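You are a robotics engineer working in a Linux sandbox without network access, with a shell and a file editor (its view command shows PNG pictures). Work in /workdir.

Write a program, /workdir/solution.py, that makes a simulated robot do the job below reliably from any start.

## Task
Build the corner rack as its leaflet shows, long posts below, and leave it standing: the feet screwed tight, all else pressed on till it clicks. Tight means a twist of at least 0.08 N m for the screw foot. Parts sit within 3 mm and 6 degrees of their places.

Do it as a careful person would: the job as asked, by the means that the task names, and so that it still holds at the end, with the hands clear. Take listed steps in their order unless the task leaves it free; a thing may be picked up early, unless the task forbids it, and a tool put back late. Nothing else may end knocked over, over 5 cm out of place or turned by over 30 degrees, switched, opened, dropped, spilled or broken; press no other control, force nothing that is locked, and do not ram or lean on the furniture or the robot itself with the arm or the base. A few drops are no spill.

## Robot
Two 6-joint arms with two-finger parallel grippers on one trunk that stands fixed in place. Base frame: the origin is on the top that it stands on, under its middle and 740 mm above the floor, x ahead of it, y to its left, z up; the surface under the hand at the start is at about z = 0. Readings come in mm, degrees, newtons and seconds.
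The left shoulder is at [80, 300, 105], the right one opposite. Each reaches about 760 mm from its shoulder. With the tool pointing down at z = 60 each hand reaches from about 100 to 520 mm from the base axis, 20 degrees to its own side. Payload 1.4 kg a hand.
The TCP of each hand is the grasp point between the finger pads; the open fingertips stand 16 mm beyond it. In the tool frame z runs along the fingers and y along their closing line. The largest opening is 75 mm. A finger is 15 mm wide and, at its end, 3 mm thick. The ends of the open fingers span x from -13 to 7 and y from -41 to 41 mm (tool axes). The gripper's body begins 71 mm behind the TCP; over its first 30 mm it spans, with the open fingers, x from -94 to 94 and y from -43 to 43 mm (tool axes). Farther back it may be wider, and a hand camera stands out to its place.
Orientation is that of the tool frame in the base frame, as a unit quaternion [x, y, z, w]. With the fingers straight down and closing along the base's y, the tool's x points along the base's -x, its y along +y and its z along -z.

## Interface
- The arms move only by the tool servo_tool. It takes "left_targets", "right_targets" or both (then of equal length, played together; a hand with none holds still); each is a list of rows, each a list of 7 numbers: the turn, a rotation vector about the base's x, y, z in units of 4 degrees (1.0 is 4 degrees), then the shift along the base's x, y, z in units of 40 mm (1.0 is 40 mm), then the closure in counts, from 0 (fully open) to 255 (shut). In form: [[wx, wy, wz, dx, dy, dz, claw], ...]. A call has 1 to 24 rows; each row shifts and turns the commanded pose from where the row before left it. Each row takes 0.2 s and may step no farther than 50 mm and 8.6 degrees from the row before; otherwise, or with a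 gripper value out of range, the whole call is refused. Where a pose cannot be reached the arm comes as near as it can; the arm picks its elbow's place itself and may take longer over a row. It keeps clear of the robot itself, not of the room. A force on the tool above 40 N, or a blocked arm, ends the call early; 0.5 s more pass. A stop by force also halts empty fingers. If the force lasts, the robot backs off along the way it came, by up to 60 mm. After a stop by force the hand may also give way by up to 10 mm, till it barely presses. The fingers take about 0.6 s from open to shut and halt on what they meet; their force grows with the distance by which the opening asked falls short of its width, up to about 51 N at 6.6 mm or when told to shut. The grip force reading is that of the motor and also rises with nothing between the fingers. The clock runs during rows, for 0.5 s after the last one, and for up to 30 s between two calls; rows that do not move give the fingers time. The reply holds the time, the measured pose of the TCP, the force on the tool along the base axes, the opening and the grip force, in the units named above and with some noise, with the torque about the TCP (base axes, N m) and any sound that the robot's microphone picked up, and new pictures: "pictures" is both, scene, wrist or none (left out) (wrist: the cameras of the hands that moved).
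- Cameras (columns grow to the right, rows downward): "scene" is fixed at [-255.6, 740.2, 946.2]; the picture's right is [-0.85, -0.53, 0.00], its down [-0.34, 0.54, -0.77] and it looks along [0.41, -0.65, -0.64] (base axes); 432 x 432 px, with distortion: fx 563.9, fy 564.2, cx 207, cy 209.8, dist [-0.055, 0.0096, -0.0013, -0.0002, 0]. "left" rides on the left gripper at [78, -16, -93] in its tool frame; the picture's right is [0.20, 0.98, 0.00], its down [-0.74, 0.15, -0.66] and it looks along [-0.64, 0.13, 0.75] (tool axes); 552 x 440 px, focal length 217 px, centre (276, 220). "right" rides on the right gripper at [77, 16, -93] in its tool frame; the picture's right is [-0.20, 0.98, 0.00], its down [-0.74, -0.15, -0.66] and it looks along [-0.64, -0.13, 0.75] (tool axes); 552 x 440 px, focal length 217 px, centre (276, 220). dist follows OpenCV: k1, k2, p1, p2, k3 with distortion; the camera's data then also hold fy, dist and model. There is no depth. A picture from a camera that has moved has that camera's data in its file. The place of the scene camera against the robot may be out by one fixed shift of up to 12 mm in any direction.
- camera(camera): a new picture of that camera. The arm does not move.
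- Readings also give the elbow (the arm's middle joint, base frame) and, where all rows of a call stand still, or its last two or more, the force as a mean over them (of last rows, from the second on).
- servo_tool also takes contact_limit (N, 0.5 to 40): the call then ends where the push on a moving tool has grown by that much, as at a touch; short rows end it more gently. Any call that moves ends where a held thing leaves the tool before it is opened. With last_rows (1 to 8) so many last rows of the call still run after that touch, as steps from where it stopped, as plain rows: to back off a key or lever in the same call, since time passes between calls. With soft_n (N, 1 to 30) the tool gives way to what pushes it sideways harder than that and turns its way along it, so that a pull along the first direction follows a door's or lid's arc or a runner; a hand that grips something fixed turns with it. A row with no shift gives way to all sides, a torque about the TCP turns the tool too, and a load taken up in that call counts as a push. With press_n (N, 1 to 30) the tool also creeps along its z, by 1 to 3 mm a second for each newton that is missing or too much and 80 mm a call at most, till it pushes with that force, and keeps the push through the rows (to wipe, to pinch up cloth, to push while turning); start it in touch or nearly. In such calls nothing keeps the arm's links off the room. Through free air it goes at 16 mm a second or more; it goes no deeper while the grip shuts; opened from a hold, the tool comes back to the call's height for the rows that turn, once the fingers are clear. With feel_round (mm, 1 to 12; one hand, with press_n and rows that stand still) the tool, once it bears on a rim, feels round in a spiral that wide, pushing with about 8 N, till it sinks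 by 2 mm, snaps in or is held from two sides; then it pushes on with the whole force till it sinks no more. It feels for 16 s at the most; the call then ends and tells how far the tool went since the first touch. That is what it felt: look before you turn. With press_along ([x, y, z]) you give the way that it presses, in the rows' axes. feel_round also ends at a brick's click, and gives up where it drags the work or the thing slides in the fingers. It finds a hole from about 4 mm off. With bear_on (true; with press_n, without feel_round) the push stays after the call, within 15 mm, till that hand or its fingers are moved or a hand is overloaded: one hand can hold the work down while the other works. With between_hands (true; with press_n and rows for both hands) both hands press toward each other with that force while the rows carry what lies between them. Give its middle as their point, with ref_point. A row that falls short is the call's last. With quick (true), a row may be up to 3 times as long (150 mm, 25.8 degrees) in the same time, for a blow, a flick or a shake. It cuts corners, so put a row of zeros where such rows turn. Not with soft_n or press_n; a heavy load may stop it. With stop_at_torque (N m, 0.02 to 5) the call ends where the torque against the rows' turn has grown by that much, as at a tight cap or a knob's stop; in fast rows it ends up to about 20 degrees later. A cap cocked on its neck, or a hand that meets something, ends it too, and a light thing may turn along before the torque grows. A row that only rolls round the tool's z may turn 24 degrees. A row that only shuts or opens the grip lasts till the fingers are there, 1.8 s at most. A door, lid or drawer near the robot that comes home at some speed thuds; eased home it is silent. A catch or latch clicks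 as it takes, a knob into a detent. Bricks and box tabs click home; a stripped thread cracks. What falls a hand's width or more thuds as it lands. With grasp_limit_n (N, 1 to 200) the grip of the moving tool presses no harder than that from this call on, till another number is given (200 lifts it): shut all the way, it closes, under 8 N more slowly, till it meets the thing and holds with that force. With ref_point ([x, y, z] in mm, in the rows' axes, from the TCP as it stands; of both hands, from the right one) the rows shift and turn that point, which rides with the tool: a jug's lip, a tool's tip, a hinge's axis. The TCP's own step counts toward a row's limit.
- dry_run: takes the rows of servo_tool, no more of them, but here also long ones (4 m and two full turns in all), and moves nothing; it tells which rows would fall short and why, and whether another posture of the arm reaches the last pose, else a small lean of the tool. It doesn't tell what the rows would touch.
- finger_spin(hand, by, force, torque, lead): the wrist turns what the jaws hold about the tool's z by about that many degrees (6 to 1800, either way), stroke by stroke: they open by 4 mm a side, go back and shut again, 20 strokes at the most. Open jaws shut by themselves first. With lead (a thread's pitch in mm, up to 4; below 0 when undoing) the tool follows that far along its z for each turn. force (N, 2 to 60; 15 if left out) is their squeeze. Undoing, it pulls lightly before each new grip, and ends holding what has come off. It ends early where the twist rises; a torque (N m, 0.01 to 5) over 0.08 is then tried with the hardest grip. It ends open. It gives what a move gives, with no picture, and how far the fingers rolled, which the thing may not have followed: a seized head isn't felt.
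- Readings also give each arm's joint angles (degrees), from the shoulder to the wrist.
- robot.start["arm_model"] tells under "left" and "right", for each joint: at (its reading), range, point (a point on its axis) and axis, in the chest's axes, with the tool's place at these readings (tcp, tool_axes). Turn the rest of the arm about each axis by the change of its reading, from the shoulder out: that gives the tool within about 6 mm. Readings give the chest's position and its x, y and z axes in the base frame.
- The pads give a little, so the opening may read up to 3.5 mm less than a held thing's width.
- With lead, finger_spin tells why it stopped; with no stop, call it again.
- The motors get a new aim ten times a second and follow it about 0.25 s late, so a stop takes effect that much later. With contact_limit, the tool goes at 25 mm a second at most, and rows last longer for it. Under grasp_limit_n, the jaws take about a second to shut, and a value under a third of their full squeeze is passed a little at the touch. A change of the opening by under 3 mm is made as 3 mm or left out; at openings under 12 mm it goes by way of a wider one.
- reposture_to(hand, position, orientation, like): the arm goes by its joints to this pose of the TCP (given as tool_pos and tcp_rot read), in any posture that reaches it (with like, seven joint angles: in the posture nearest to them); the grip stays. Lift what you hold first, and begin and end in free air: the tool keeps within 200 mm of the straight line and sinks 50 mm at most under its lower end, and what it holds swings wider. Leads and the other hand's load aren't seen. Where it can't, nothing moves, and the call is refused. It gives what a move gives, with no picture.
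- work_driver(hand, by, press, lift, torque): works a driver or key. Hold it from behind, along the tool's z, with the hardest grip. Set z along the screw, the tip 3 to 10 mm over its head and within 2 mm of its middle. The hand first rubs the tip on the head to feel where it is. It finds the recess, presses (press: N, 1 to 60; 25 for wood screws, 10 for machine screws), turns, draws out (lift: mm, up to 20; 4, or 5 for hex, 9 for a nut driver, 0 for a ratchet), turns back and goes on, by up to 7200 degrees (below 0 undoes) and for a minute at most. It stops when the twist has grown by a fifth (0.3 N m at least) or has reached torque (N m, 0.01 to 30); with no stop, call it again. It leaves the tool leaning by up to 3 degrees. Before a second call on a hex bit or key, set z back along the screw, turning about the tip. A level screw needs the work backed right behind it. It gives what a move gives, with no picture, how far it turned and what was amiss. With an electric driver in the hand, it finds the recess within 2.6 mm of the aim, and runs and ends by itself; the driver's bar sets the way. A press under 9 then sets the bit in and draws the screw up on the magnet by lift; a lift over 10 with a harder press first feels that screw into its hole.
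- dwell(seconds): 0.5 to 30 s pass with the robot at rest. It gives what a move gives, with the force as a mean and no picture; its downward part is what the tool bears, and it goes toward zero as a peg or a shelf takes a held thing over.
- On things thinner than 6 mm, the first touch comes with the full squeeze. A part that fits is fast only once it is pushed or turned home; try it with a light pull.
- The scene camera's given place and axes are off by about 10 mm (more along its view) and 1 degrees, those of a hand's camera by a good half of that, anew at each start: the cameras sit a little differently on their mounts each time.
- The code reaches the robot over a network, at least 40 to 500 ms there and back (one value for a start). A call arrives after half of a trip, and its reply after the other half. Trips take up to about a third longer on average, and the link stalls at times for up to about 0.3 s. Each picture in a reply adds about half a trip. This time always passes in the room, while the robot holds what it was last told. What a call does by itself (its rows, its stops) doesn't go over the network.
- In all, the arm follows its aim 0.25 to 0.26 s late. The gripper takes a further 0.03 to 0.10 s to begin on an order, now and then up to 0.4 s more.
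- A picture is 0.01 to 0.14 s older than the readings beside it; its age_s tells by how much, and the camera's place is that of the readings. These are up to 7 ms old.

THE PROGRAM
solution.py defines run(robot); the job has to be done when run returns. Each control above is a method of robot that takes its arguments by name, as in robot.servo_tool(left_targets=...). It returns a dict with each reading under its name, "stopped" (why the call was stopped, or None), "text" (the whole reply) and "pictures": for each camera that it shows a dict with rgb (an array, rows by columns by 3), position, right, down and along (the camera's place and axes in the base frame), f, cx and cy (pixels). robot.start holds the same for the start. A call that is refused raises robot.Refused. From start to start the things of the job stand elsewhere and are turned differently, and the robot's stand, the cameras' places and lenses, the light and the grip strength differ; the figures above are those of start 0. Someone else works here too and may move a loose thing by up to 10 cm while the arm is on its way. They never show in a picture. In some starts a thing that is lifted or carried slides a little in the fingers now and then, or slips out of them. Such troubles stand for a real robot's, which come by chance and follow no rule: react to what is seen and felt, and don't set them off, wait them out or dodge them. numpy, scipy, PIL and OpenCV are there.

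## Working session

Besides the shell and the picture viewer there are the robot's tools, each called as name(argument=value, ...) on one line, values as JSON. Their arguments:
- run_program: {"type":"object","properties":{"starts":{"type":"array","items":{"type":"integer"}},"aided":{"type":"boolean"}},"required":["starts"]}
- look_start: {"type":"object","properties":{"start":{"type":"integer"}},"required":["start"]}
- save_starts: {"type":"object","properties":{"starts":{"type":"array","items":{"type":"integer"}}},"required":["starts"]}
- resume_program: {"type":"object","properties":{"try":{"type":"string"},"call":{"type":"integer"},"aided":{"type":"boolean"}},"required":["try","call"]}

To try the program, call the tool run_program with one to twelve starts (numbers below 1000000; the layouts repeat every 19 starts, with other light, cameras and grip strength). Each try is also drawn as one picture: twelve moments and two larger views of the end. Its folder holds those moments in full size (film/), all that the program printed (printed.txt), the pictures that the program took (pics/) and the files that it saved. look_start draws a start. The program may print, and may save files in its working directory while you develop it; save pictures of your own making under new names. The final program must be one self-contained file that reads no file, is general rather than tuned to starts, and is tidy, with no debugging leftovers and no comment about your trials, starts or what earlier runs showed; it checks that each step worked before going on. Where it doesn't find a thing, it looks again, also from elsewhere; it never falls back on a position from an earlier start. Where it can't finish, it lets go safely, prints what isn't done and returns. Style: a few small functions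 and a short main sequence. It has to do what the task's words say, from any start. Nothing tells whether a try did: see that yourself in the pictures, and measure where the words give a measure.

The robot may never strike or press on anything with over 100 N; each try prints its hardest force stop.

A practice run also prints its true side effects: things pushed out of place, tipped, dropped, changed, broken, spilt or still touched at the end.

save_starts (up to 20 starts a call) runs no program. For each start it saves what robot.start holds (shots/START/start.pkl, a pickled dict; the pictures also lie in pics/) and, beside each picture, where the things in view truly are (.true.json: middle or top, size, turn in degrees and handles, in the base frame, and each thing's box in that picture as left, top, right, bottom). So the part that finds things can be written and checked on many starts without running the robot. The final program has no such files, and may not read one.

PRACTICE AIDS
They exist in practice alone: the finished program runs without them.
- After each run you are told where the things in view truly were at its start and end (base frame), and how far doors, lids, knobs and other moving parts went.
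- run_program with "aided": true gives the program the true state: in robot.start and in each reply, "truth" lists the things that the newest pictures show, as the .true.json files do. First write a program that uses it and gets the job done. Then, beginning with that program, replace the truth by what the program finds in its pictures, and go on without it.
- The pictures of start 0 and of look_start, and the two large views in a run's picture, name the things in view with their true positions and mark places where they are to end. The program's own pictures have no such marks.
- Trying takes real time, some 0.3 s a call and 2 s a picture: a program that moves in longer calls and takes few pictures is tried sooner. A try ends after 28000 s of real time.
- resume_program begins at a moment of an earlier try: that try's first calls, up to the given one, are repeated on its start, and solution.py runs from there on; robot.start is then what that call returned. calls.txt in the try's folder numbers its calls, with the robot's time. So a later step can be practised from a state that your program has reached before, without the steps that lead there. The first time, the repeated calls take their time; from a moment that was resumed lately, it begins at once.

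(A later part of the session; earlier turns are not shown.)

run_program(starts=[78,85,90,91,93,89,79,82], aided=true)

```text
start 78: the program ran to its end; ended at 2509 s after 1114 calls; force stops 0; side effects: none; picture: runs/045_start78/film.png
truly, at the start (base frame, mm): grey corner tray middle [365.0, -65.0, 15.0], turned 86.0 degrees; screw foot middle [270.0, -254.0, 23.0], turned -90.0 degrees; screw foot middle [270.0, -310.0, 23.0], turned -90.0 degrees; screw foot middle [270.0, -366.0, 23.0], turned -90.0 degrees; long post middle [438.0, -254.0, 59.0], turned -90.0 degrees; long post middle [438.0, -310.0, 59.0], turned -90.0 degrees; long post middle [438.0, -366.0, 59.0], turned -90.0 degrees; pink corner tray middle [209.0, 153.0, 15.0], turned 168.0 degrees; short post middle [382.0, -254.0, 43.0], turned -90.0 degrees; short post middle [382.0, -310.0, 43.0], turned -90.0 degrees; short post middle [382.0, -366.0, 43.0], turned -90.0 degrees; white corner tray middle [447.0, 186.0, 15.0], turned -101.0 degrees; post finial middle [215.0, -210.0, 11.0], turned 80.0 degrees; post finial middle [244.0, -46.0, 11.0], turned 124.0 degrees; post finial middle [322.0, -437.0, 11.0], turned -102.0 degrees; guard rail middle [515.0, -363.0, 15.0], turned -144.0 degrees
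truly, at the end (base frame, mm): grey corner tray middle [419.0, -76.0, 31.0], turned 150.0 degrees; screw foot middle [511.0, -97.0, 14.0], turned -77.0 degrees; screw foot middle [388.0, -131.0, 14.0], turned -112.0 degrees; screw foot middle [354.0, -8.0, 14.0], turned 100.0 degrees; long post middle [388.0, -131.0, 86.0], turned -44.0 degrees; long post middle [354.0, -8.0, 86.0], turned -45.0 degrees; long post middle [511.0, -97.0, 86.0], turned -60.0 degrees; pink corner tray middle [419.0, -76.0, 141.0], turned 150.0 degrees; short post middle [388.0, -131.0, 181.0], turned -30.0 degrees; short post middle [354.0, -8.0, 180.0], turned -29.0 degrees; short post middle [511.0, -97.0, 180.0], turned 30.0 degrees; white corner tray middle [419.0, -76.0, 220.0], turned 151.0 degrees; post finial middle [354.0, -8.0, 239.0], turned 165.0 degrees; post finial middle [388.0, -131.0, 239.0], turned -117.0 degrees; post finial middle [511.0, -97.0, 239.0], turned 104.0 degrees; guard rail middle [447.0, -27.0, 246.0], turned 150.0 degrees
stock 62; 0 147; 1 275; 2 370; 3 424; 4 454; 5 487; 6 521; 7 580; 8 612; 9 645; 10 678; 11 731; 12 762; 13 825; 14 1076; 15 1114; DONE
calls 1115 real 2319 MB 404

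start 85: the program ran to its end; ended at 2409 s after 1020 calls; force stops 1, the hardest at 40 N; side effects: none; picture: runs/045_start85/film.png
truly, at the start (base frame, mm): grey corner tray middle [304.0, -87.0, 15.0], turned 92.0 degrees; screw foot middle [270.0, -254.0, 23.0], turned -90.0 degrees; screw foot middle [270.0, -310.0, 23.0], turned -90.0 degrees; screw foot middle [270.0, -366.0, 23.0], turned -90.0 degrees; long post middle [438.0, -254.0, 59.0], turned -90.0 degrees; long post middle [438.0, -310.0, 59.0], turned -90.0 degrees; long post middle [438.0, -366.0, 59.0], turned -90.0 degrees; pink corner tray middle [233.0, 147.0, 15.0], turned -98.0 degrees; short post middle [382.0, -254.0, 43.0], turned -90.0 degrees; short post middle [382.0, -310.0, 43.0], turned -90.0 degrees; short post middle [382.0, -366.0, 43.0], turned -90.0 degrees; white corner tray middle [461.0, 165.0, 15.0], turned -89.0 degrees; post finial middle [174.0, -94.0, 11.0], turned -153.0 degrees; post finial middle [466.0, -207.0, 11.0], turned -89.0 degrees; guard rail middle [489.0, -310.0, 30.0], turned -90.0 degrees; post block middle [375.0, -310.0, 11.0], turned -90.0 degrees
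truly, at the end (base frame, mm): grey corner tray middle [400.0, -39.0, 31.0], turned -76.0 degrees; screw foot middle [351.0, 41.0, 14.0], turned 77.0 degrees; screw foot middle [462.0, -24.0, 14.0], turned 103.0 degrees; screw foot middle [397.0, -134.0, 14.0], turned 118.0 degrees; long post middle [462.0, -24.0, 86.0], turned -76.0 degrees; long post middle [397.0, -134.0, 86.0], turned -45.0 degrees; long post middle [351.0, 41.0, 86.0], turned -45.0 degrees; pink corner tray middle [400.0, -39.0, 141.0], turned -76.0 degrees; short post middle [461.0, -24.0, 181.0], turned -75.0 degrees; short post middle [351.0, 41.0, 180.0], turned -46.0 degrees; short post middle [397.0, -134.0, 180.0], turned -91.0 degrees; white corner tray middle [400.0, -39.0, 220.0], turned -76.0 degrees; post finial middle [461.0, -24.0, 239.0], turned 97.0 degrees; post finial middle [351.0, 41.0, 239.0], turned 62.0 degrees; post finial middle [397.0, -134.0, 239.0], turned -68.0 degrees; guard rail middle [346.0, -54.0, 246.0], turned -76.0 degrees
stock 62; 0 188; 1 280; 2 390; 3 460; 4 490; 5 525; 6 560; 7 613; 8 650; 9 679; 10 706; 11 773; 12 804; 13 839; 14 984; 15 1020; DONE
calls 1021 real 2242 MB 418

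start 90: the program ran to its end; ended at 2626 s after 1197 calls; force stops 0; side effects: none; picture: runs/045_start90/film.png
truly, at the start (base frame, mm): grey corner tray middle [339.0, -160.0, 15.0], turned 88.0 degrees; screw foot middle [186.0, -360.0, 23.0], turned -91.0 degrees; screw foot middle [185.0, -416.0, 23.0], turned -91.0 degrees; screw foot middle [184.0, -472.0, 23.0], turned -91.0 degrees; long post middle [354.0, -363.0, 59.0], turned -91.0 degrees; long post middle [353.0, -419.0, 59.0], turned -91.0 degrees; long post middle [352.0, -475.0, 59.0], turned -91.0 degrees; pink corner tray middle [170.0, 66.0, 15.0], turned 175.0 degrees; short post middle [298.0, -362.0, 43.0], turned -91.0 degrees; short post middle [297.0, -418.0, 43.0], turned -91.0 degrees; short post middle [296.0, -474.0, 43.0], turned -91.0 degrees; white corner tray middle [437.0, 81.0, 15.0], turned -89.0 degrees; post finial middle [385.0, -302.0, 11.0], turned 103.0 degrees; post finial middle [285.0, -539.0, 11.0], turned 172.0 degrees; post finial middle [469.0, -184.0, 11.0], turned 156.0 degrees; guard rail middle [404.0, -420.0, 30.0], turned -91.0 degrees
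truly, at the end (base frame, mm): grey corner tray middle [324.0, -137.0, 31.0], turned -104.0 degrees; screw foot middle [319.0, -42.0, 14.0], turned 19.0 degrees; screw foot middle [276.0, -218.0, 14.0], turned 113.0 degrees; long post middle [319.0, -42.0, 86.0], turned -73.0 degrees; pink corner tray middle [324.0, -137.0, 141.0], turned -104.0 degrees; short post middle [319.0, -42.0, 180.0], turned -14.0 degrees; white corner tray middle [324.0, -137.0, 220.0], turned -104.0 degrees; post finial middle [385.0, -152.0, 239.0], turned -104.0 degrees; post finial middle [198.0, -549.0, 10.0], turned -76.0 degrees; post finial middle [276.0, -218.0, 239.0], turned 179.0 degrees; guard rail middle [404.0, -420.0, 29.0], turned -91.0 degrees; post block middle [290.0, -418.0, 11.0], turned -91.0 degrees; drawer knob middle [380.0, 270.0, 20.0], turned -90.0 degrees; little drawer middle [270.0, 264.0, 19.0], turned -180.0 degrees; little drawer middle [270.0, 386.0, 19.0], turned -180.0 degrees; drawer knob middle [430.0, 270.0, 20.0], turned -90.0 degrees
stock 62; 0 149; 1 235; 2 344; 3 453; 4 482; 5 519; 6 553; 7 609; 8 640; 9 668; 10 698; 11 750; 12 783; 13 845; EXC Stopped("out of reach, approached as far as the arm can: row 1 (row 1: the arm would meet the robot's body; short by 28.0 mm and 3.0 degrees)") ['persist', 'persist', 'free_hands', 'park_both', 'park', 'travel', 'follow']
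calls 1198 real 2618 MB 433

start 91: the program ran to its end; ended at 4315 s after 1577 calls; force stops 1, the hardest at 40 N; side effects: none; picture: runs/045_start91/film.png
truly, at the start (base frame, mm): grey corner tray middle [333.0, -187.0, 15.0], turned 119.0 degrees; screw foot middle [237.0, -381.0, 23.0], turned -86.0 degrees; screw foot middle [241.0, -437.0, 23.0], turned -86.0 degrees; screw foot middle [246.0, -493.0, 23.0], turned -86.0 degrees; long post middle [404.0, -368.0, 59.0], turned -86.0 degrees; long post middle [409.0, -424.0, 59.0], turned -86.0 degrees; long post middle [413.0, -480.0, 59.0], turned -86.0 degrees; pink corner tray middle [207.0, 65.0, 15.0], turned -177.0 degrees; short post middle [349.0, -373.0, 43.0], turned -86.0 degrees; short post middle [353.0, -428.0, 43.0], turned -86.0 degrees; short post middle [357.0, -484.0, 43.0], turned -86.0 degrees; white corner tray middle [469.0, 60.0, 15.0], turned -90.0 degrees; post finial middle [175.0, -112.0, 11.0], turned 76.0 degrees; post finial middle [171.0, -356.0, 11.0], turned 89.0 degrees; post finial middle [191.0, -536.0, 11.0], turned -130.0 degrees; guard rail middle [460.0, -420.0, 30.0], turned -86.0 degrees
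truly, at the end (base frame, mm): grey corner tray middle [380.0, -139.0, 31.0], turned -91.0 degrees; screw foot middle [351.0, -229.0, 14.0], turned -144.0 degrees; long post middle [351.0, -229.0, 86.0], turned -61.0 degrees; long post middle [354.0, -48.0, 86.0], turned 89.0 degrees; pink corner tray middle [380.0, -139.0, 141.0], turned -91.0 degrees; short post middle [351.0, -229.0, 180.0], turned -76.0 degrees; white corner tray middle [380.0, -139.0, 220.0], turned -91.0 degrees; post finial middle [443.0, -140.0, 239.0], turned 64.0 degrees; post finial middle [351.0, -230.0, 239.0], turned -107.0 degrees; post finial middle [25.0, -505.0, 11.0], turned 172.0 degrees; guard rail middle [460.0, -420.0, 30.0], turned -86.0 degrees; drawer knob middle [380.0, 270.0, 20.0], turned -90.0 degrees; little drawer middle [270.0, 264.0, 19.0], turned -180.0 degrees; little drawer middle [270.0, 386.0, 19.0], turned -180.0 degrees; drawer knob middle [430.0, 270.0, 20.0], turned -90.0 degrees; knob block middle [430.0, 270.0, 9.0], turned -90.0 degrees
stock 62; 0 154; 1 267; 2 422; 3 464; 4 498; 5 529; 6 568; 7 627; 8 659; 9 688; 10 722; 11 821; 12 859; 13 920; EXC Trouble('the finial is nowhere to be seen') ['persist', 'persist', 'take_stock', 'seek']
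calls 1578 real 3584 MB 710

start 93: the program ran to its end; ended at 2417 s after 1140 calls; force stops 0; side effects: none; picture: runs/045_start93/film.png
truly, at the start (base frame, mm): grey corner tray middle [374.0, -182.0, 15.0], turned 94.0 degrees; screw foot middle [220.0, -334.0, 23.0], turned -93.0 degrees; screw foot middle [217.0, -390.0, 23.0], turned -93.0 degrees; screw foot middle [214.0, -446.0, 23.0], turned -93.0 degrees; long post middle [388.0, -343.0, 59.0], turned -93.0 degrees; long post middle [385.0, -399.0, 59.0], turned -93.0 degrees; long post middle [382.0, -455.0, 59.0], turned -93.0 degrees; pink corner tray middle [166.0, -28.0, 15.0], turned -81.0 degrees; short post middle [332.0, -340.0, 43.0], turned -93.0 degrees; short post middle [329.0, -396.0, 43.0], turned -93.0 degrees; short post middle [326.0, -452.0, 43.0], turned -93.0 degrees; white corner tray middle [430.0, 121.0, 15.0], turned -87.0 degrees; post finial middle [187.0, -211.0, 11.0], turned 61.0 degrees; post finial middle [545.0, -493.0, 11.0], turned -96.0 degrees; post finial middle [344.0, -537.0, 11.0], turned 73.0 degrees; guard rail middle [436.0, -402.0, 30.0], turned -93.0 degrees
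truly, at the end (base frame, mm): grey corner tray middle [418.0, -121.0, 31.0], turned -120.0 degrees; screw foot middle [473.0, -153.0, 14.0], turned 46.0 degrees; screw foot middle [440.0, -29.0, 14.0], turned 26.0 degrees; screw foot middle [349.0, -186.0, 14.0], turned 146.0 degrees; long post middle [473.0, -153.0, 86.0], turned -76.0 degrees; long post middle [349.0, -186.0, 86.0], turned -60.0 degrees; long post middle [440.0, -29.0, 86.0], turned -44.0 degrees; pink corner tray middle [418.0, -121.0, 141.0], turned -120.0 degrees; short post middle [473.0, -153.0, 181.0], turned -60.0 degrees; short post middle [349.0, -186.0, 180.0], turned -60.0 degrees; short post middle [440.0, -29.0, 181.0], turned -15.0 degrees; white corner tray middle [418.0, -121.0, 220.0], turned -120.0 degrees; post finial middle [473.0, -153.0, 239.0], turned -135.0 degrees; post finial middle [440.0, -29.0, 239.0], turned -168.0 degrees; post finial middle [349.0, -186.0, 239.0], turned -155.0 degrees; guard rail middle [369.0, -93.0, 246.0], turned -120.0 degrees
stock 62; 0 149; 1 265; 2 375; 3 421; 4 452; 5 483; 6 514; 7 565; 8 595; 9 622; 10 655; 11 709; 12 767; 13 1006; 14 1072; 15 1140; DONE
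calls 1141 real 2488 MB 414

start 89: the program ran to its end; ended at 2363 s after 1096 calls; force stops 0; side effects: none; picture: runs/045_start89/film.png
truly, at the start (base frame, mm): grey corner tray middle [397.0, -68.0, 15.0], turned 84.0 degrees; screw foot middle [248.0, -224.0, 23.0], turned -96.0 degrees; screw foot middle [242.0, -280.0, 23.0], turned -96.0 degrees; screw foot middle [237.0, -336.0, 23.0], turned -96.0 degrees; long post middle [415.0, -241.0, 59.0], turned -96.0 degrees; long post middle [415.0, -298.0, 59.0], turned -95.0 degrees; long post middle [404.0, -353.0, 59.0], turned -96.0 degrees; pink corner tray middle [173.0, 63.0, 15.0], turned -96.0 degrees; short post middle [359.0, -236.0, 43.0], turned -96.0 degrees; short post middle [354.0, -291.0, 43.0], turned -96.0 degrees; short post middle [348.0, -347.0, 43.0], turned -96.0 degrees; white corner tray middle [469.0, 160.0, 15.0], turned -90.0 degrees; post finial middle [409.0, -416.0, 11.0], turned 107.0 degrees; post finial middle [307.0, -414.0, 11.0], turned 86.0 degrees; post finial middle [190.0, -271.0, 11.0], turned 128.0 degrees; guard rail middle [460.0, -302.0, 30.0], turned -96.0 degrees
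truly, at the end (base frame, mm): grey corner tray middle [399.0, -59.0, 31.0], turned -105.0 degrees; screw foot middle [396.0, 35.0, 14.0], turned 29.0 degrees; screw foot middle [460.0, -75.0, 14.0], turned 16.0 degrees; screw foot middle [349.0, -140.0, 14.0], turned -54.0 degrees; long post middle [460.0, -75.0, 86.0], turned -91.0 degrees; long post middle [396.0, 35.0, 86.0], turned -45.0 degrees; long post middle [349.0, -140.0, 86.0], turned -75.0 degrees; pink corner tray middle [399.0, -59.0, 141.0], turned -105.0 degrees; short post middle [396.0, 35.0, 180.0], turned -121.0 degrees; short post middle [349.0, -140.0, 180.0], turned -60.0 degrees; short post middle [460.0, -75.0, 181.0], turned -31.0 degrees; white corner tray middle [399.0, -59.0, 220.0], turned -105.0 degrees; post finial middle [396.0, 35.0, 239.0], turned 85.0 degrees; post finial middle [349.0, -139.0, 239.0], turned -114.0 degrees; post finial middle [460.0, -75.0, 239.0], turned -70.0 degrees; guard rail middle [345.0, -45.0, 246.0], turned -105.0 degrees
stock 62; 0 163; 1 293; 2 379; 3 425; 4 459; 5 489; 6 520; 7 572; 8 603; 9 630; 10 656; 11 711; 12 886; 13 943; 14 1067; 15 1096; DONE
calls 1097 real 2441 MB 451

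start 79: the program ran to its end; ended at 2400 s after 1040 calls; force stops 0; side effects: none; picture: runs/045_start79/film.png
truly, at the start (base frame, mm): grey corner tray middle [298.0, -189.0, 15.0], turned 91.0 degrees; screw foot middle [270.0, -354.0, 23.0], turned -90.0 degrees; screw foot middle [270.0, -410.0, 23.0], turned -90.0 degrees; screw foot middle [270.0, -466.0, 23.0], turned -90.0 degrees; long post middle [438.0, -354.0, 59.0], turned -90.0 degrees; long post middle [438.0, -410.0, 59.0], turned -90.0 degrees; long post middle [438.0, -466.0, 59.0], turned -90.0 degrees; pink corner tray middle [173.0, 56.0, 15.0], turned 74.0 degrees; short post middle [382.0, -354.0, 43.0], turned -90.0 degrees; short post middle [382.0, -410.0, 43.0], turned -90.0 degrees; short post middle [382.0, -466.0, 43.0], turned -90.0 degrees; white corner tray middle [406.0, 85.0, 15.0], turned -99.0 degrees; post finial middle [495.0, -222.0, 11.0], turned 76.0 degrees; post finial middle [197.0, -414.0, 11.0], turned 58.0 degrees; post finial middle [302.0, -522.0, 11.0], turned -54.0 degrees; guard rail middle [489.0, -410.0, 30.0], turned -90.0 degrees
truly, at the end (base frame, mm): grey corner tray middle [320.0, -138.0, 31.0], turned -61.0 degrees; screw foot middle [252.0, -73.0, 14.0], turned 101.0 degrees; screw foot middle [375.0, -107.0, 14.0], turned 97.0 degrees; screw foot middle [340.0, -231.0, 14.0], turned 150.0 degrees; long post middle [375.0, -107.0, 86.0], turned -27.0 degrees; long post middle [340.0, -231.0, 86.0], turned -121.0 degrees; long post middle [252.0, -73.0, 86.0], turned 15.0 degrees; pink corner tray middle [320.0, -138.0, 141.0], turned -61.0 degrees; short post middle [375.0, -107.0, 181.0], turned -91.0 degrees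; short post middle [340.0, -231.0, 180.0], turned -76.0 degrees; short post middle [252.0, -73.0, 180.0], turned -30.0 degrees; white corner tray middle [320.0, -138.0, 220.0], turned -61.0 degrees; post finial middle [340.0, -231.0, 239.0], turned -124.0 degrees; post finial middle [375.0, -107.0, 239.0], turned 89.0 degrees; post finial middle [252.0, -73.0, 239.0], turned -20.0 degrees; guard rail middle [271.0, -166.0, 246.0], turned -61.0 degrees
stock 62; 0 145; 1 234; 2 345; 3 393; 4 427; 5 459; 6 493; 7 549; 8 583; 9 614; 10 644; 11 714; 12 781; 13 816; 14 1003; 15 1040; DONE
calls 1041 real 2165 MB 402

start 82: the program ran to its end; ended at 4064 s after 1759 calls; force stops 1, the hardest at 40 N; side effects: rk knob0 is still touched; picture: runs/045_start82/film.png
truly, at the start (base frame, mm): grey corner tray middle [326.0, -82.0, 15.0], turned 94.0 degrees; screw foot middle [270.0, -254.0, 23.0], turned -90.0 degrees; screw foot middle [270.0, -310.0, 23.0], turned -90.0 degrees; screw foot middle [270.0, -366.0, 23.0], turned -90.0 degrees; long post middle [438.0, -254.0, 59.0], turned -90.0 degrees; long post middle [438.0, -310.0, 59.0], turned -90.0 degrees; long post middle [438.0, -366.0, 59.0], turned -90.0 degrees; pink corner tray middle [240.0, 169.0, 15.0], turned 28.0 degrees; short post middle [382.0, -254.0, 43.0], turned -90.0 degrees; short post middle [382.0, -310.0, 43.0], turned -90.0 degrees; short post middle [382.0, -366.0, 43.0], turned -90.0 degrees; white corner tray middle [469.0, 160.0, 15.0], turned -90.0 degrees; post finial middle [512.0, -94.0, 11.0], turned -174.0 degrees; post finial middle [173.0, -232.0, 11.0], turned -23.0 degrees; post finial middle [387.0, -420.0, 11.0], turned 179.0 degrees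; guard rail middle [511.0, -377.0, 4.0], turned 41.0 degrees
truly, at the end (base frame, mm): grey corner tray middle [624.0, 15.0, 74.0], turned -147.0 degrees; screw foot middle [709.0, 51.0, 47.0], turned 33.0 degrees; screw foot middle [633.0, 0.0, 137.0], turned 33.0 degrees; screw foot middle [558.0, -49.0, 46.0], turned 33.0 degrees; long post middle [593.0, 61.0, 137.0], turned 156.0 degrees; long post middle [518.0, 11.0, 46.0], turned 33.0 degrees; long post middle [669.0, 111.0, 47.0], turned 34.0 degrees; pink corner tray middle [563.0, 107.0, 74.0], turned -147.0 degrees; short post middle [541.0, 139.0, 137.0], turned 33.0 degrees; short post middle [466.0, 89.0, 46.0], turned 33.0 degrees; short post middle [617.0, 189.0, 47.0], turned 34.0 degrees; white corner tray middle [520.0, 172.0, 74.0], turned -147.0 degrees; post finial middle [341.0, -16.0, 268.0], turned 31.0 degrees; post finial middle [509.0, 188.0, 137.0], turned -147.0 degrees; post finial middle [434.0, 138.0, 46.0], turned -147.0 degrees; guard rail middle [505.0, -385.0, 4.0], turned 37.0 degrees
stock 62; 0 188; 1 283; 2 404; 3 449; 4 484; 5 532; 6 563; 7 649; 8 682; 9 719; 10 750; 11 804; 12 868; 13 1398; EXC Missing('the white tray is not where it was') ['persist', 'persist', 'press_on', 'put_in', 'line_up', 'measure_together']
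calls 1760 real 3426 MB 412
```

```bash
cd /workdir; grep -c "trying again" runs/045_*/log.txt; echo; grep -n "STEP\|trying again\|leant\|push out\|relocate" runs/045_start82/log.txt | cut -c1-220 | sed -n 1,200p
```

```text
runs/045_start78/log.txt:0
runs/045_start79/log.txt:0
runs/045_start82/log.txt:11
runs/045_start85/log.txt:1
runs/045_start89/log.txt:2
runs/045_start90/log.txt:7
runs/045_start91/log.txt:9
runs/045_start93/log.txt:0

3:STEP 0 foot call 62 t 90.3
9:stopped in row 2 (left hand): the force on the tool passed its limit at 40 N (the readings are from after the stop); the commanded pose is now the measured one; trying again
33:STEP 1 foot call 188 t 422.2
47:STEP 2 foot call 283 t 647.3
48:   relocate grey tray right [325.9 -81.6  15. ] [322.5 -99.3  15. ] [6.7 6.6 5.5 6.9 5.4 5.4 5.4 5.1 5.6 5.5]
67:STEP 3 turning the grey tray over call 404 t 942.4
80:STEP 4 long post call 449 t 1055.6
90:STEP 5 long post call 484 t 1123.0
104:STEP 6 long post call 532 t 1212.0
114:STEP 7 pink tray call 563 t 1270.0
115:   relocate pink tray left [240.6 172.   14.6] [214.9  86.1  15. ] [5.1 5.6 4.  3.  3.4 4.8 6.8 5.8 5.7 7. ]
137:STEP 8 short post call 649 t 1426.5
147:STEP 9 short post call 682 t 1492.2
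157:STEP 10 short post call 719 t 1560.9
167:STEP 11 white tray call 750 t 1622.7
183:STEP 12 finial call 804 t 1735.0
184:   relocate finial right [ 173.1 -230.9   10.4] [ 367.9 -163.7   10.4] [10.4  9.3 11.2 12.6 12.1]
198:STEP 13 finial call 868 t 1892.8
199:   push out finial [ 386.8 -420.3   10.4] 5 False [-34.9  -2.4   0. ] [24.2 -2.1 -0.7] [ 0.2 -0.5 -0.8] 11
212:   push out finial [ 349.3 -435.5   10.4] 22 True [-0.4  0.9 -0. ] [ 3.3 -5.7 13. ] [ 0.3 -0.5 -0.8] 6
216:   push out finial [ 336.  -405.6   10.4] 2 True [ 0. -1.  0.] [ 2.8  0.3 13.7] [ 0.3 -0.4 -0.9] 7
220:   push out finial [ 337.2 -405.8   10.4] -6 True [-0.1 -1.   0. ] [ 3.3  1.2 14.6] [ 0.4 -0.4 -0.8] 7
225:   push out finial [ 336.8 -403.7   10.4] -3 True [-0. -1.  0.] [ 1.1  0.1 13. ] [ 0.2 -0.5 -0.9] 7
230:   push out finial [ 336.6 -409.7   10.4] -7 False [-34.9   2.4   0. ] [26.4 -2.9 -2.7] [-0.1 -0.3 -1. ] 11
232:the finial is not where it was; trying again
236:   push out finial [ 307.  -421.3   10.4] 50 False [-34.9  -2.4   0. ] [23.7 -1.2 -0.9] [ 0.2 -0.5 -0.9] 11
249:   push out finial [ 285.6 -414.    10.4] 28 False [-32.9 -12.    0. ] [27.5  5.  -0.7] [ 0.2 -0.4 -0.9] 11
263:   push out finial [ 250.4 -417.2   10.4] 7 False [-34.9  -2.4   0. ] [23.9 -4.7 -1.9] [-0.  -0.4 -0.9] 11
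276:   relocate finial right [ 223.7 -408.9   10.4] [197.6  39.5  10.4] [19.4 20.1]
281:   relocate finial left [193.1  29.5  10.4] [272.4  99.8  10.4] [13.3 12.9 14.  12.3 12.  17.2 17.9 15.9 16.5 23.6]
286:the finial is not where it was; trying again
289:   relocate finial left [281.8  87.4  10.4] [304.3 132.1  10.4] [12.6 13.7 12.4 11.2 13.5 14.8 14.4 14.2 15.1 16.5]
311:the finial is not where it was; trying again
328:STEP 14 finial call 1398 t 3172.9
329:   relocate finial left [512.3 -93.3  10.4] [277.3 105.8  10.4] [ 9.   9.1 10.1  9.1 13.  13.8 13.5 13.1]
331:stopped in row 20 (left hand): the arm was blocked; the commanded pose is now the measured one; trying again
346:   relocate finial left [513.9 -93.   10.4] [300.9 132.4  10.4] [ 9.9 16.  12.  13.3 12.7 14.7]
355:the white tray is not where it was; trying again
363:the white tray is not where it was; trying again
371:the white tray is not where it was; trying again
377:   # 1650 {'the left forearm leant on something, up to 4 N': ''}
378:   # 1651 {'the left forearm leant on something, up to 5 N': ''}
379:   # 1652 {'the left forearm leant on something, up to 6 N': ''}
380:   # 1653 {'the left forearm leant on something, up to 6 N': ''}
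381:   # 1654 {'the left forearm leant on something, up to 11 N': ''}
382:   # 1655 {'the left forearm leant on something, up to 11 N': ''}
383:   # 1656 {'the left forearm leant on something, up to 12 N': ''}
384:   # 1657 {'the left forearm leant on something, up to 11 N': ''}
385:   # 1658 {'the left forearm leant on something, up to 11 N': ''}
386:   # 1659 {'the left forearm leant on something, up to 11 N': ''}
387:the finial is not met where it was seen; trying again
388:   # 1660 {'the left forearm leant on something, up to 11 N': ''}
394:the white tray is not where it was; trying again
400:   # 1742 {'the left forearm leant on something, up to 8 N': ''}
401:   # 1743 {'the left forearm leant on something, up to 8 N': ''}
402:   # 1744 {'the left forearm leant on something, up to 7 N': ''}
405:the white tray is not where it was; trying again
411:    print('STEP',k,step[0],'call',len(robot.log)-1,'t',x.link.state['time']); persist(sc,*step[1:]); x.mark(k)
```

```bash
cd /workdir; cat src/k_rack.py src/l_main.py
```

```text
# ---------------------------------------------------------------- building upward

def in_sockets(name, tray, depth=SOCKET):
    return [(name, tray, shift(*socket, TRAY_HEIGHT - depth)) for socket in SOCKETS]


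def on_posts(name, tray, post):
    return [(name, tray, shift(z=TRAY_HEIGHT + 2 * post.half[2] - 2 * SOCKET))]


# The leaflet's steps after the feet: the part, the tray that it goes on and its seat there.
STEPS = [*in_sockets("long post", "grey tray"), *on_posts("pink tray", "grey tray", LONG_POST),
         *in_sockets("short post", "pink tray"), *on_posts("white tray", "pink tray", SHORT_POST),
         *in_sockets("finial", "white tray", PEG), ("guard rail", "white tray", shift(RAIL_SOCKETS[0, 0], 0, TRAY_HEIGHT - PEG))]


def foresee(scene, site, step, part=None):
    """The errands for a step, were the rack built up to it at a site."""
    with scene.imagined():
        scene.the("grey tray").pose = site
        for name, tray, seat in STEPS[:step]:
            next(p for p in scene.loose(name) if p is not part).fit(scene.the(tray), seat)
        name, tray, seat = STEPS[step]
        return errands_for(scene, [part or scene.loose(name)[0]], scene.the(tray).pose @ seat)


def lying(part, share=1.0):
    """A part set on the table the nearest useful way, with its middle over the origin; or tipped only a share of that way."""
    poses = turn(1, {TRAY: 0, TOP_TRAY: 0, FOOT: 0, RAIL: 72}.get(part.shape, 90)) @ turn(2, np.arange(0, 360, 2) * (len(equals(part.shape)) > 1))
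    T = poses[np.argmax(poses[:, 2, :3] @ part.pose[2, :3])]
    rest = Rotation.align_vectors([T[2, :3]], [part.pose[2, :3]])[0].as_rotvec() * (1 - share)
    T = T @ pose(Rotation.from_rotvec(rest).as_matrix(), (0, 0, 0)) @ shift(*-part.shape.middle)
    return shift(z=-place(T, np.vstack(part.shape.pieces))[:, 2].min()) @ T


def detour_cost(errand):
    """The cost of an errand if its part is first laid down somewhere handy."""
    tools = lying(errand.part) @ errand.ways[:, None] @ errand.grips.tool
    from_above = (lean(tools) > 158) & (clearances(fingers_at(tools, errand.grips.opening), [TABLE])[0] > 0.6)
    return errand.grips.style[from_above.any(0)].min(initial=np.inf) + (30 if lean(errand.part.pose) < 30 else 8)


def hard_steps(scene, site):
    """What the hardest steps would cost at a site, one after another; the rail's with the rack some way off it."""
    for twist, x in itertools.product((1, -1), (1, -1)):
        errands = foresee(scene, nudge(site, [0, 0, 7 * twist, 8 * x, 8 * x * twist, 0], TRAY.middle), 11)
        detour = min(map(detour_cost, errands))
        yield min(errands[0].cost, detour, 90) / 4 + 2 * np.isinf(detour)
    for step in (7, 3):
        yield foresee(scene, site, step)[0].cost
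    for step in (10, 9, 8):
        yield min(map(detour_cost, foresee(scene, site, step))) / 4 - 2


def choose_site(scene):
    """Where the rack is best built: clear of the other things, and so that the hands can bring all of them."""
    tray = scene.the("grey tray")
    x, y, yaw = grid(np.arange(260, 421, 20), np.arange(-140, 21, 20), np.arange(0, 360, 15))
    sites = shift(x, y, FOOT_HEIGHT) @ turn(2, yaw) @ shift(-SOCKETS[:, 0].mean())
    outlines, crowding = place(sites, TRAY.skin[::9])[..., :2], np.hypot(x - 330, y + 50) / 100
    for part in scene.parts:
        if not part.rides_on(tray):
            apart = cKDTree(place(part.pose, part.shape.skin)[:, :2]).query(outlines)[0].min(1)
            crowding += np.where(apart < 22, 4 if part.shape in (FINIAL, RAIL) else np.inf, 0) + 60 / np.maximum(apart, 22)
    best, least = None, np.inf
    for _ in range(100):
        k = crowding.argmin()
        log = []  # DEV
        for cost in itertools.accumulate(hard_steps(scene, sites[k]), initial=crowding[k]):
            log.append(cost)  # DEV
            if cost >= least:
                break
        else:
            best, least = sites[k], cost
            chosen = x[k], y[k], yaw[k], round(cost, 1), np.diff(log, prepend=0)  # DEV
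        crowding[np.hypot(x - x[k], y - y[k]) + 3 * np.abs(yaw - yaw[k]) < 45] = np.inf
    if best is None:
        raise Trouble("there is no room to build the rack")
    print("   site", *chosen)  # DEV
    return best


def free_up(scene, part):
    """Ways to lift a part; one that is hemmed in is first pushed out. After a setback the fingers want more room."""
    if "tray" in part.name or lean(part.pose @ equals(part.shape)).min() < 30:
        grips = grips_for(part.shape)
        return Grips(np.vstack(equals(part.shape)[:, None] @ grips.tool), *np.tile(grips[1:], len(equals(part.shape))))
    for pushes in range(16):
        grips = rough_grips(part)
        cost = min(best_ways(arm, grips, part.pose, scene.obstacles(arm, part), 1).style.min(initial=np.inf) for arm in scene.arms)
        if cost < (6 if pushes < scene.setbacks % 2 else np.inf):
            return grips
        with contextlib.suppress(Unreachable):
            push_out(scene, part)
            park_both(scene)
            take_stock(scene, part.middle)
    raise Trouble(f"the fingers cannot get round the {part.name}")


def lay_ready(scene, errands, keep_free=()):
    """Lays a part down so that one of its errands becomes easy; where the hand cannot tip it all the way, it topples the rest."""
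    part, spots = errands[0].part, table_spots(2500)

    def awkwardness(T):
        T = T @ inv(lying(part, share)) @ lying(part)
        in_the_way = keep_free and clearances([(part.shape, T[None])], keep_free).min() < 15
        return np.inf if in_the_way else min(*(errand.plan(T)[0] for errand in errands), stopover)

    grips = free_up(scene, part)
    reach = np.abs(norm(spots[:, :3, 3] - min(errands, key=detour_cost).arm.base) - 290)
    spots = spots[np.argsort(reach + norm(spots[:, :3, 3] - part.middle) / 3)]
    for stopover, share in itertools.product((np.inf, 40), (1, 0.75, 0.55, 0.2)):  # at worst it is moved twice
        with contextlib.suppress(Unreachable):
            return relocate(scene, part, spots @ lying(part, share), awkwardness, grips)
    raise Trouble(f"there is no better place for the {part.name}")


def clear_site(scene, site):
    """Lays out the rail and the finials that are near the site, so that they can be fetched once the rack stands."""
    footprint = [(TRAY, shift(z=-FOOT_HEIGHT) @ site)]
    for step, part in zip((11, 8, 9, 10), scene.named("guard rail") + scene.named("finial")):
        apart = TRAY.distance(place(inv(footprint[0][1]) @ part.pose, part.shape.skin), 200).min()
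        errands = foresee(scene, site, step, part) if apart < 110 else None
        if errands and (apart < 15 or errands[0].cost > 12):
            lay_ready(scene, errands, footprint)


def stand_up(scene):
    """Stands the grey tray on its feet where the rack is best built."""
    tray, site = scene.the("grey tray"), choose_site(scene)
    clear_site(scene, site)
    if lean(tray.pose) > 90:
        turn_over(scene, tray, site)
    elif norm(gap(tray.pose, site, TRAY.middle)) > 20:
        relocate(scene, tray, site[None], lambda T: 0, grips_for(TRAY))
    if lean(tray.pose) > 6:
        raise Trouble("the grey tray does not stand on its feet")


def take_for(scene, name, goal):
    """Picks up a part in a way that suits its goal, laying it down differently first if need be."""
    for arm in filter(scene.held, scene.arms):
        return arm, scene.held(arm)
    for _ in range(3):
        errands = errands_for(scene, scene.loose(name), goal)
        if errands[0].cost < min(12 + min(map(detour_cost, errands)), 99):
            print("==", name, errands[0].arm.name, errands[0].part.middle, round(errands[0].cost, 1), "tilt", round(180 - lean(errands[0].grip.tool)))  # DEV
            fetch(scene, errands[0].arm, errands[0].part, errands[0].grip)
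            return errands[0].arm, errands[0].part
        lay_ready(scene, [errand for errand in errands if errand.part is errands[0].part])
    raise Trouble(f"the {name} cannot be taken in a way that suits its place")


def line_up(scene, arm, part, tray, goal):
    """Measures a held part against the tray under it, with both hands' cameras."""
    arm.settle(shift(z=RISE) @ goal @ inv(part.offset), 3)
    shots, under = [arm.look()], np.vstack([place(p.pose, p.shape.skin) for p in scene.parts if p.root is tray.root])
    under = under[np.argsort(part.shape.distance(place(inv(goal), under), 99))[:600]]
    points = np.vstack([RANDOM.choice(place(part.pose, part.shape.skin), 30), RANDOM.choice(under, 30)])
    for reading in choose_views(scene, arm.other, points, 3, [shots[0].camera[:3, 3]]):
        travel(scene, arm.other, reading)
        shots.append(arm.other.look())
        if min(refit(scene, thing, shots[-1:], ANY_WAY).quality for thing in (part, tray)) > 0.58:
            break
    measure_together(scene, arm, part, tray, shots)
    park(scene, arm.other)


def lower_in(arm, part, goal):
    """Lowers a held part into its sockets, with a nudge if it sticks. Returns whether it is in."""
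    tool, point = goal @ inv(part.offset), spot(part.offset, push_point(part))
    if touch_down(arm, tool, point) > 6 and "tray" not in part.name:
        arm.follow([arm.leaning(arm.pose, -NUDGE * UP, point)], 3)
        print("      nudge", gap(arm.pose, tool, point), arm.read("ft_force"))  # DEV
    return gap(arm.pose, tool, point)[5] < 7.5


def put_in(scene, name, tray, seat):
    """Brings a part, sets it into its sockets and lets it go; any but a tray only when it has clicked."""
    arm, part = take_for(scene, name, tray.pose @ seat)
    seat, is_in = inv(tray.pose) @ carry(scene, arm, part, tray.pose @ seat), False
    for scatter in (0, 0, 1, 1.5, 2, 2):
        line_up(scene, arm, part, tray, tray.pose @ seat)
        with contextlib.suppress(Stopped):
            is_in = lower_in(arm, part, shift(*RANDOM.normal(0, scatter, 2)) @ tray.pose @ seat) and ("tray" in name or push_till_click(arm))
        if is_in or scene.link.clicked:
            part.fit(tray, seat)
            release(arm, part.grip.opening)
            return part
    raise Trouble(f"the {name} does not go into its socket")


def push_point(part):
    """The point of a part that lies in the middle of its pegs or sockets."""
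    lower_end = np.array([0, 0, 2 * part.shape.middle[2] * ("post" in part.name and lean(part.pose) > 90)])
    return np.r_[SOCKETS.mean(0), FLOOR_TOP] if "tray" in part.name else lower_end


def push_till_click(arm):
    """Pushes down from where the tool is and lets up again, ever harder, till a click is heard. Returns whether it was."""
    swell = np.interp(np.arange(19), [-1, 7, 10, 18], [0, 1, 1, 0])
    for force in PUSHES:
        if not arm.link.clicked:
            aims = arm.model.reading_for(arm.pose) + arm.strain(arm.pose, -force * UP, TIP) * swell[:, None]
            tool = arm.pose  # DEV
            with contextlib.suppress(Stopped):
                arm.follow(aims)
            print("      push", force, arm.link.clicked, gap(arm.pose, tool, TIP), arm.read("ft_force"), np.abs(aims - arm.reading).max().round(1))  # DEV
    return arm.link.clicked


def press_tray(scene, tray):
    """Presses a tray onto its posts with the fingertips."""
    options = []
    for arm in scene.arms:
        tools = shift(z=2) @ touches(arm, place(tray.pose, [push_point(tray)]), np.arange(0, 57, 8))
        costs = station_costs(arm, tools, SHUT, scene.obstacles(arm)) + 7 * push_costs(arm, tools)
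        costs += RANDOM.uniform(0, scene.setbacks, len(tools))
        options.append((costs.min(), arm, tools[costs.argmin()]))
    cost, arm, tool = min(options, key=lambda option: option[0])
    if not np.isfinite(cost):
        raise Trouble(f"no hand can press on the {tray.name}")
    print("   press", tray.name, arm.name, round(cost, 1), "tilt", round(180 - lean(tool)), push_costs(arm, tool))  # DEV
    touch_down(arm, hover_over(scene, arm, tray, tool), TIP)
    push_till_click(arm)
    release(arm, SHUT)


def press_on(scene, name, tray_name, seat):
    """Does one step of the leaflet: sets a part in its place and pushes till it clicks."""
    tray = scene.the(tray_name)
    part = scene.seated(tray, seat) or put_in(scene, name, tray, seat)
    if not scene.link.clicked:
        park_both(scene)
        press_tray(scene, part)
    if not scene.link.clicked:
        raise Missing(part, "did not click")
    part.fit(tray, part.seat, fast=True)


# ---------------------------------------------------------------- the job

def free_hand(scene, arm, for_good):
    """What a hand holds goes back to where it lay, but at first it keeps a part from the block; what it has dropped counts as lost."""
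    part, touching = scene.held(arm), scene.free(arm, arm.reading[None])[0] < 5
    if part and arm.opening > 0.4 * part.grip.width:
        if touching:
            arm.glide(shift(z=RISE) @ arm.pose)
        if for_good or scene.setbacks > 2 or part.shape not in (FOOT, LONG_POST, SHORT_POST) or 30 < lean(part.origin) < 150:
            put_back(scene, arm, part)
    elif part:
        part.hand_to(None)
        part.pose, part.lost = shift(z=10 - part.middle[2]) @ part.pose, True
        arm.open_to(part.grip.opening)
    elif arm.claw == 255:
        release(arm, arm.opening + SPARE)
    elif touching:
        with contextlib.suppress(Stopped):
            release(arm, arm.opening)


def free_hands(scene, for_good=False):
    """Frees both hands and takes them away."""
    for arm in sorted(scene.arms, key=lambda a: (scene.held(a) is not None, a is scene.arms[0])):
        free_hand(scene, arm, for_good)
    park_both(scene)


def level_rack(scene):
    """Takes out the lean and the height that measurements have given to the grey tray and all that is on it."""
    grey = scene.the("grey tray")
    top = max((p for p in scene.parts if "tray" in p.name and p.root is grey), key=lambda p: p.middle[2])
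    if min(lean(grey.pose), 180 - lean(grey.pose)) < 5:
        rise = (inv(grey.pose) @ top.pose)[2, 3] + FOOT_HEIGHT * (lean(grey.pose) < 90)
        top.shift_to(shift(z=rise) @ laid_flat(top.pose, TRAY))


def persist(scene, step, *arguments):
    """Does a step; after any trouble it frees the hands, looks again and takes the step up anew."""
    trouble, scene.link.clicked = None, False
    for scene.setbacks in range(7):
        try:
            if trouble:
                free_hands(scene)
                suspects = [p for p in scene.parts if p.lost] + [getattr(trouble, "part", scene.the("grey tray"))]
                take_stock(scene, suspects[0].middle)
            level_rack(scene)
            step(scene, *arguments)
            return free_hands(scene)
        except Trouble as caught:
            trouble = caught
            print(f"{trouble}; trying again")
            _tb.print_exc(file=_lf[0], limit=-4) if isinstance(trouble, Stopped) else 0  # DEV
    raise trouble


def leaflet():
    """The steps of the job in their order, each with its name."""
    return [("foot", screw_foot)] * 3 + [("turning the grey tray over", stand_up)] + [(step[0], press_on, *step) for step in STEPS]


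def run(robot):
    scene, to_do = None, leaflet()
    try:
        scene = first_stock(Link(robot))
        while to_do:
            persist(scene, *to_do[0][1:])
            to_do.pop(0)
        print("The rack stands: the feet are tight and all else has clicked home.")
    except Trouble as trouble:
        print(f"Stopping, as {trouble}. Not done: {', '.join(step[0] for step in to_do)}.")
        if scene:
            with contextlib.suppress(Trouble):
                free_hands(scene, for_good=True)
```

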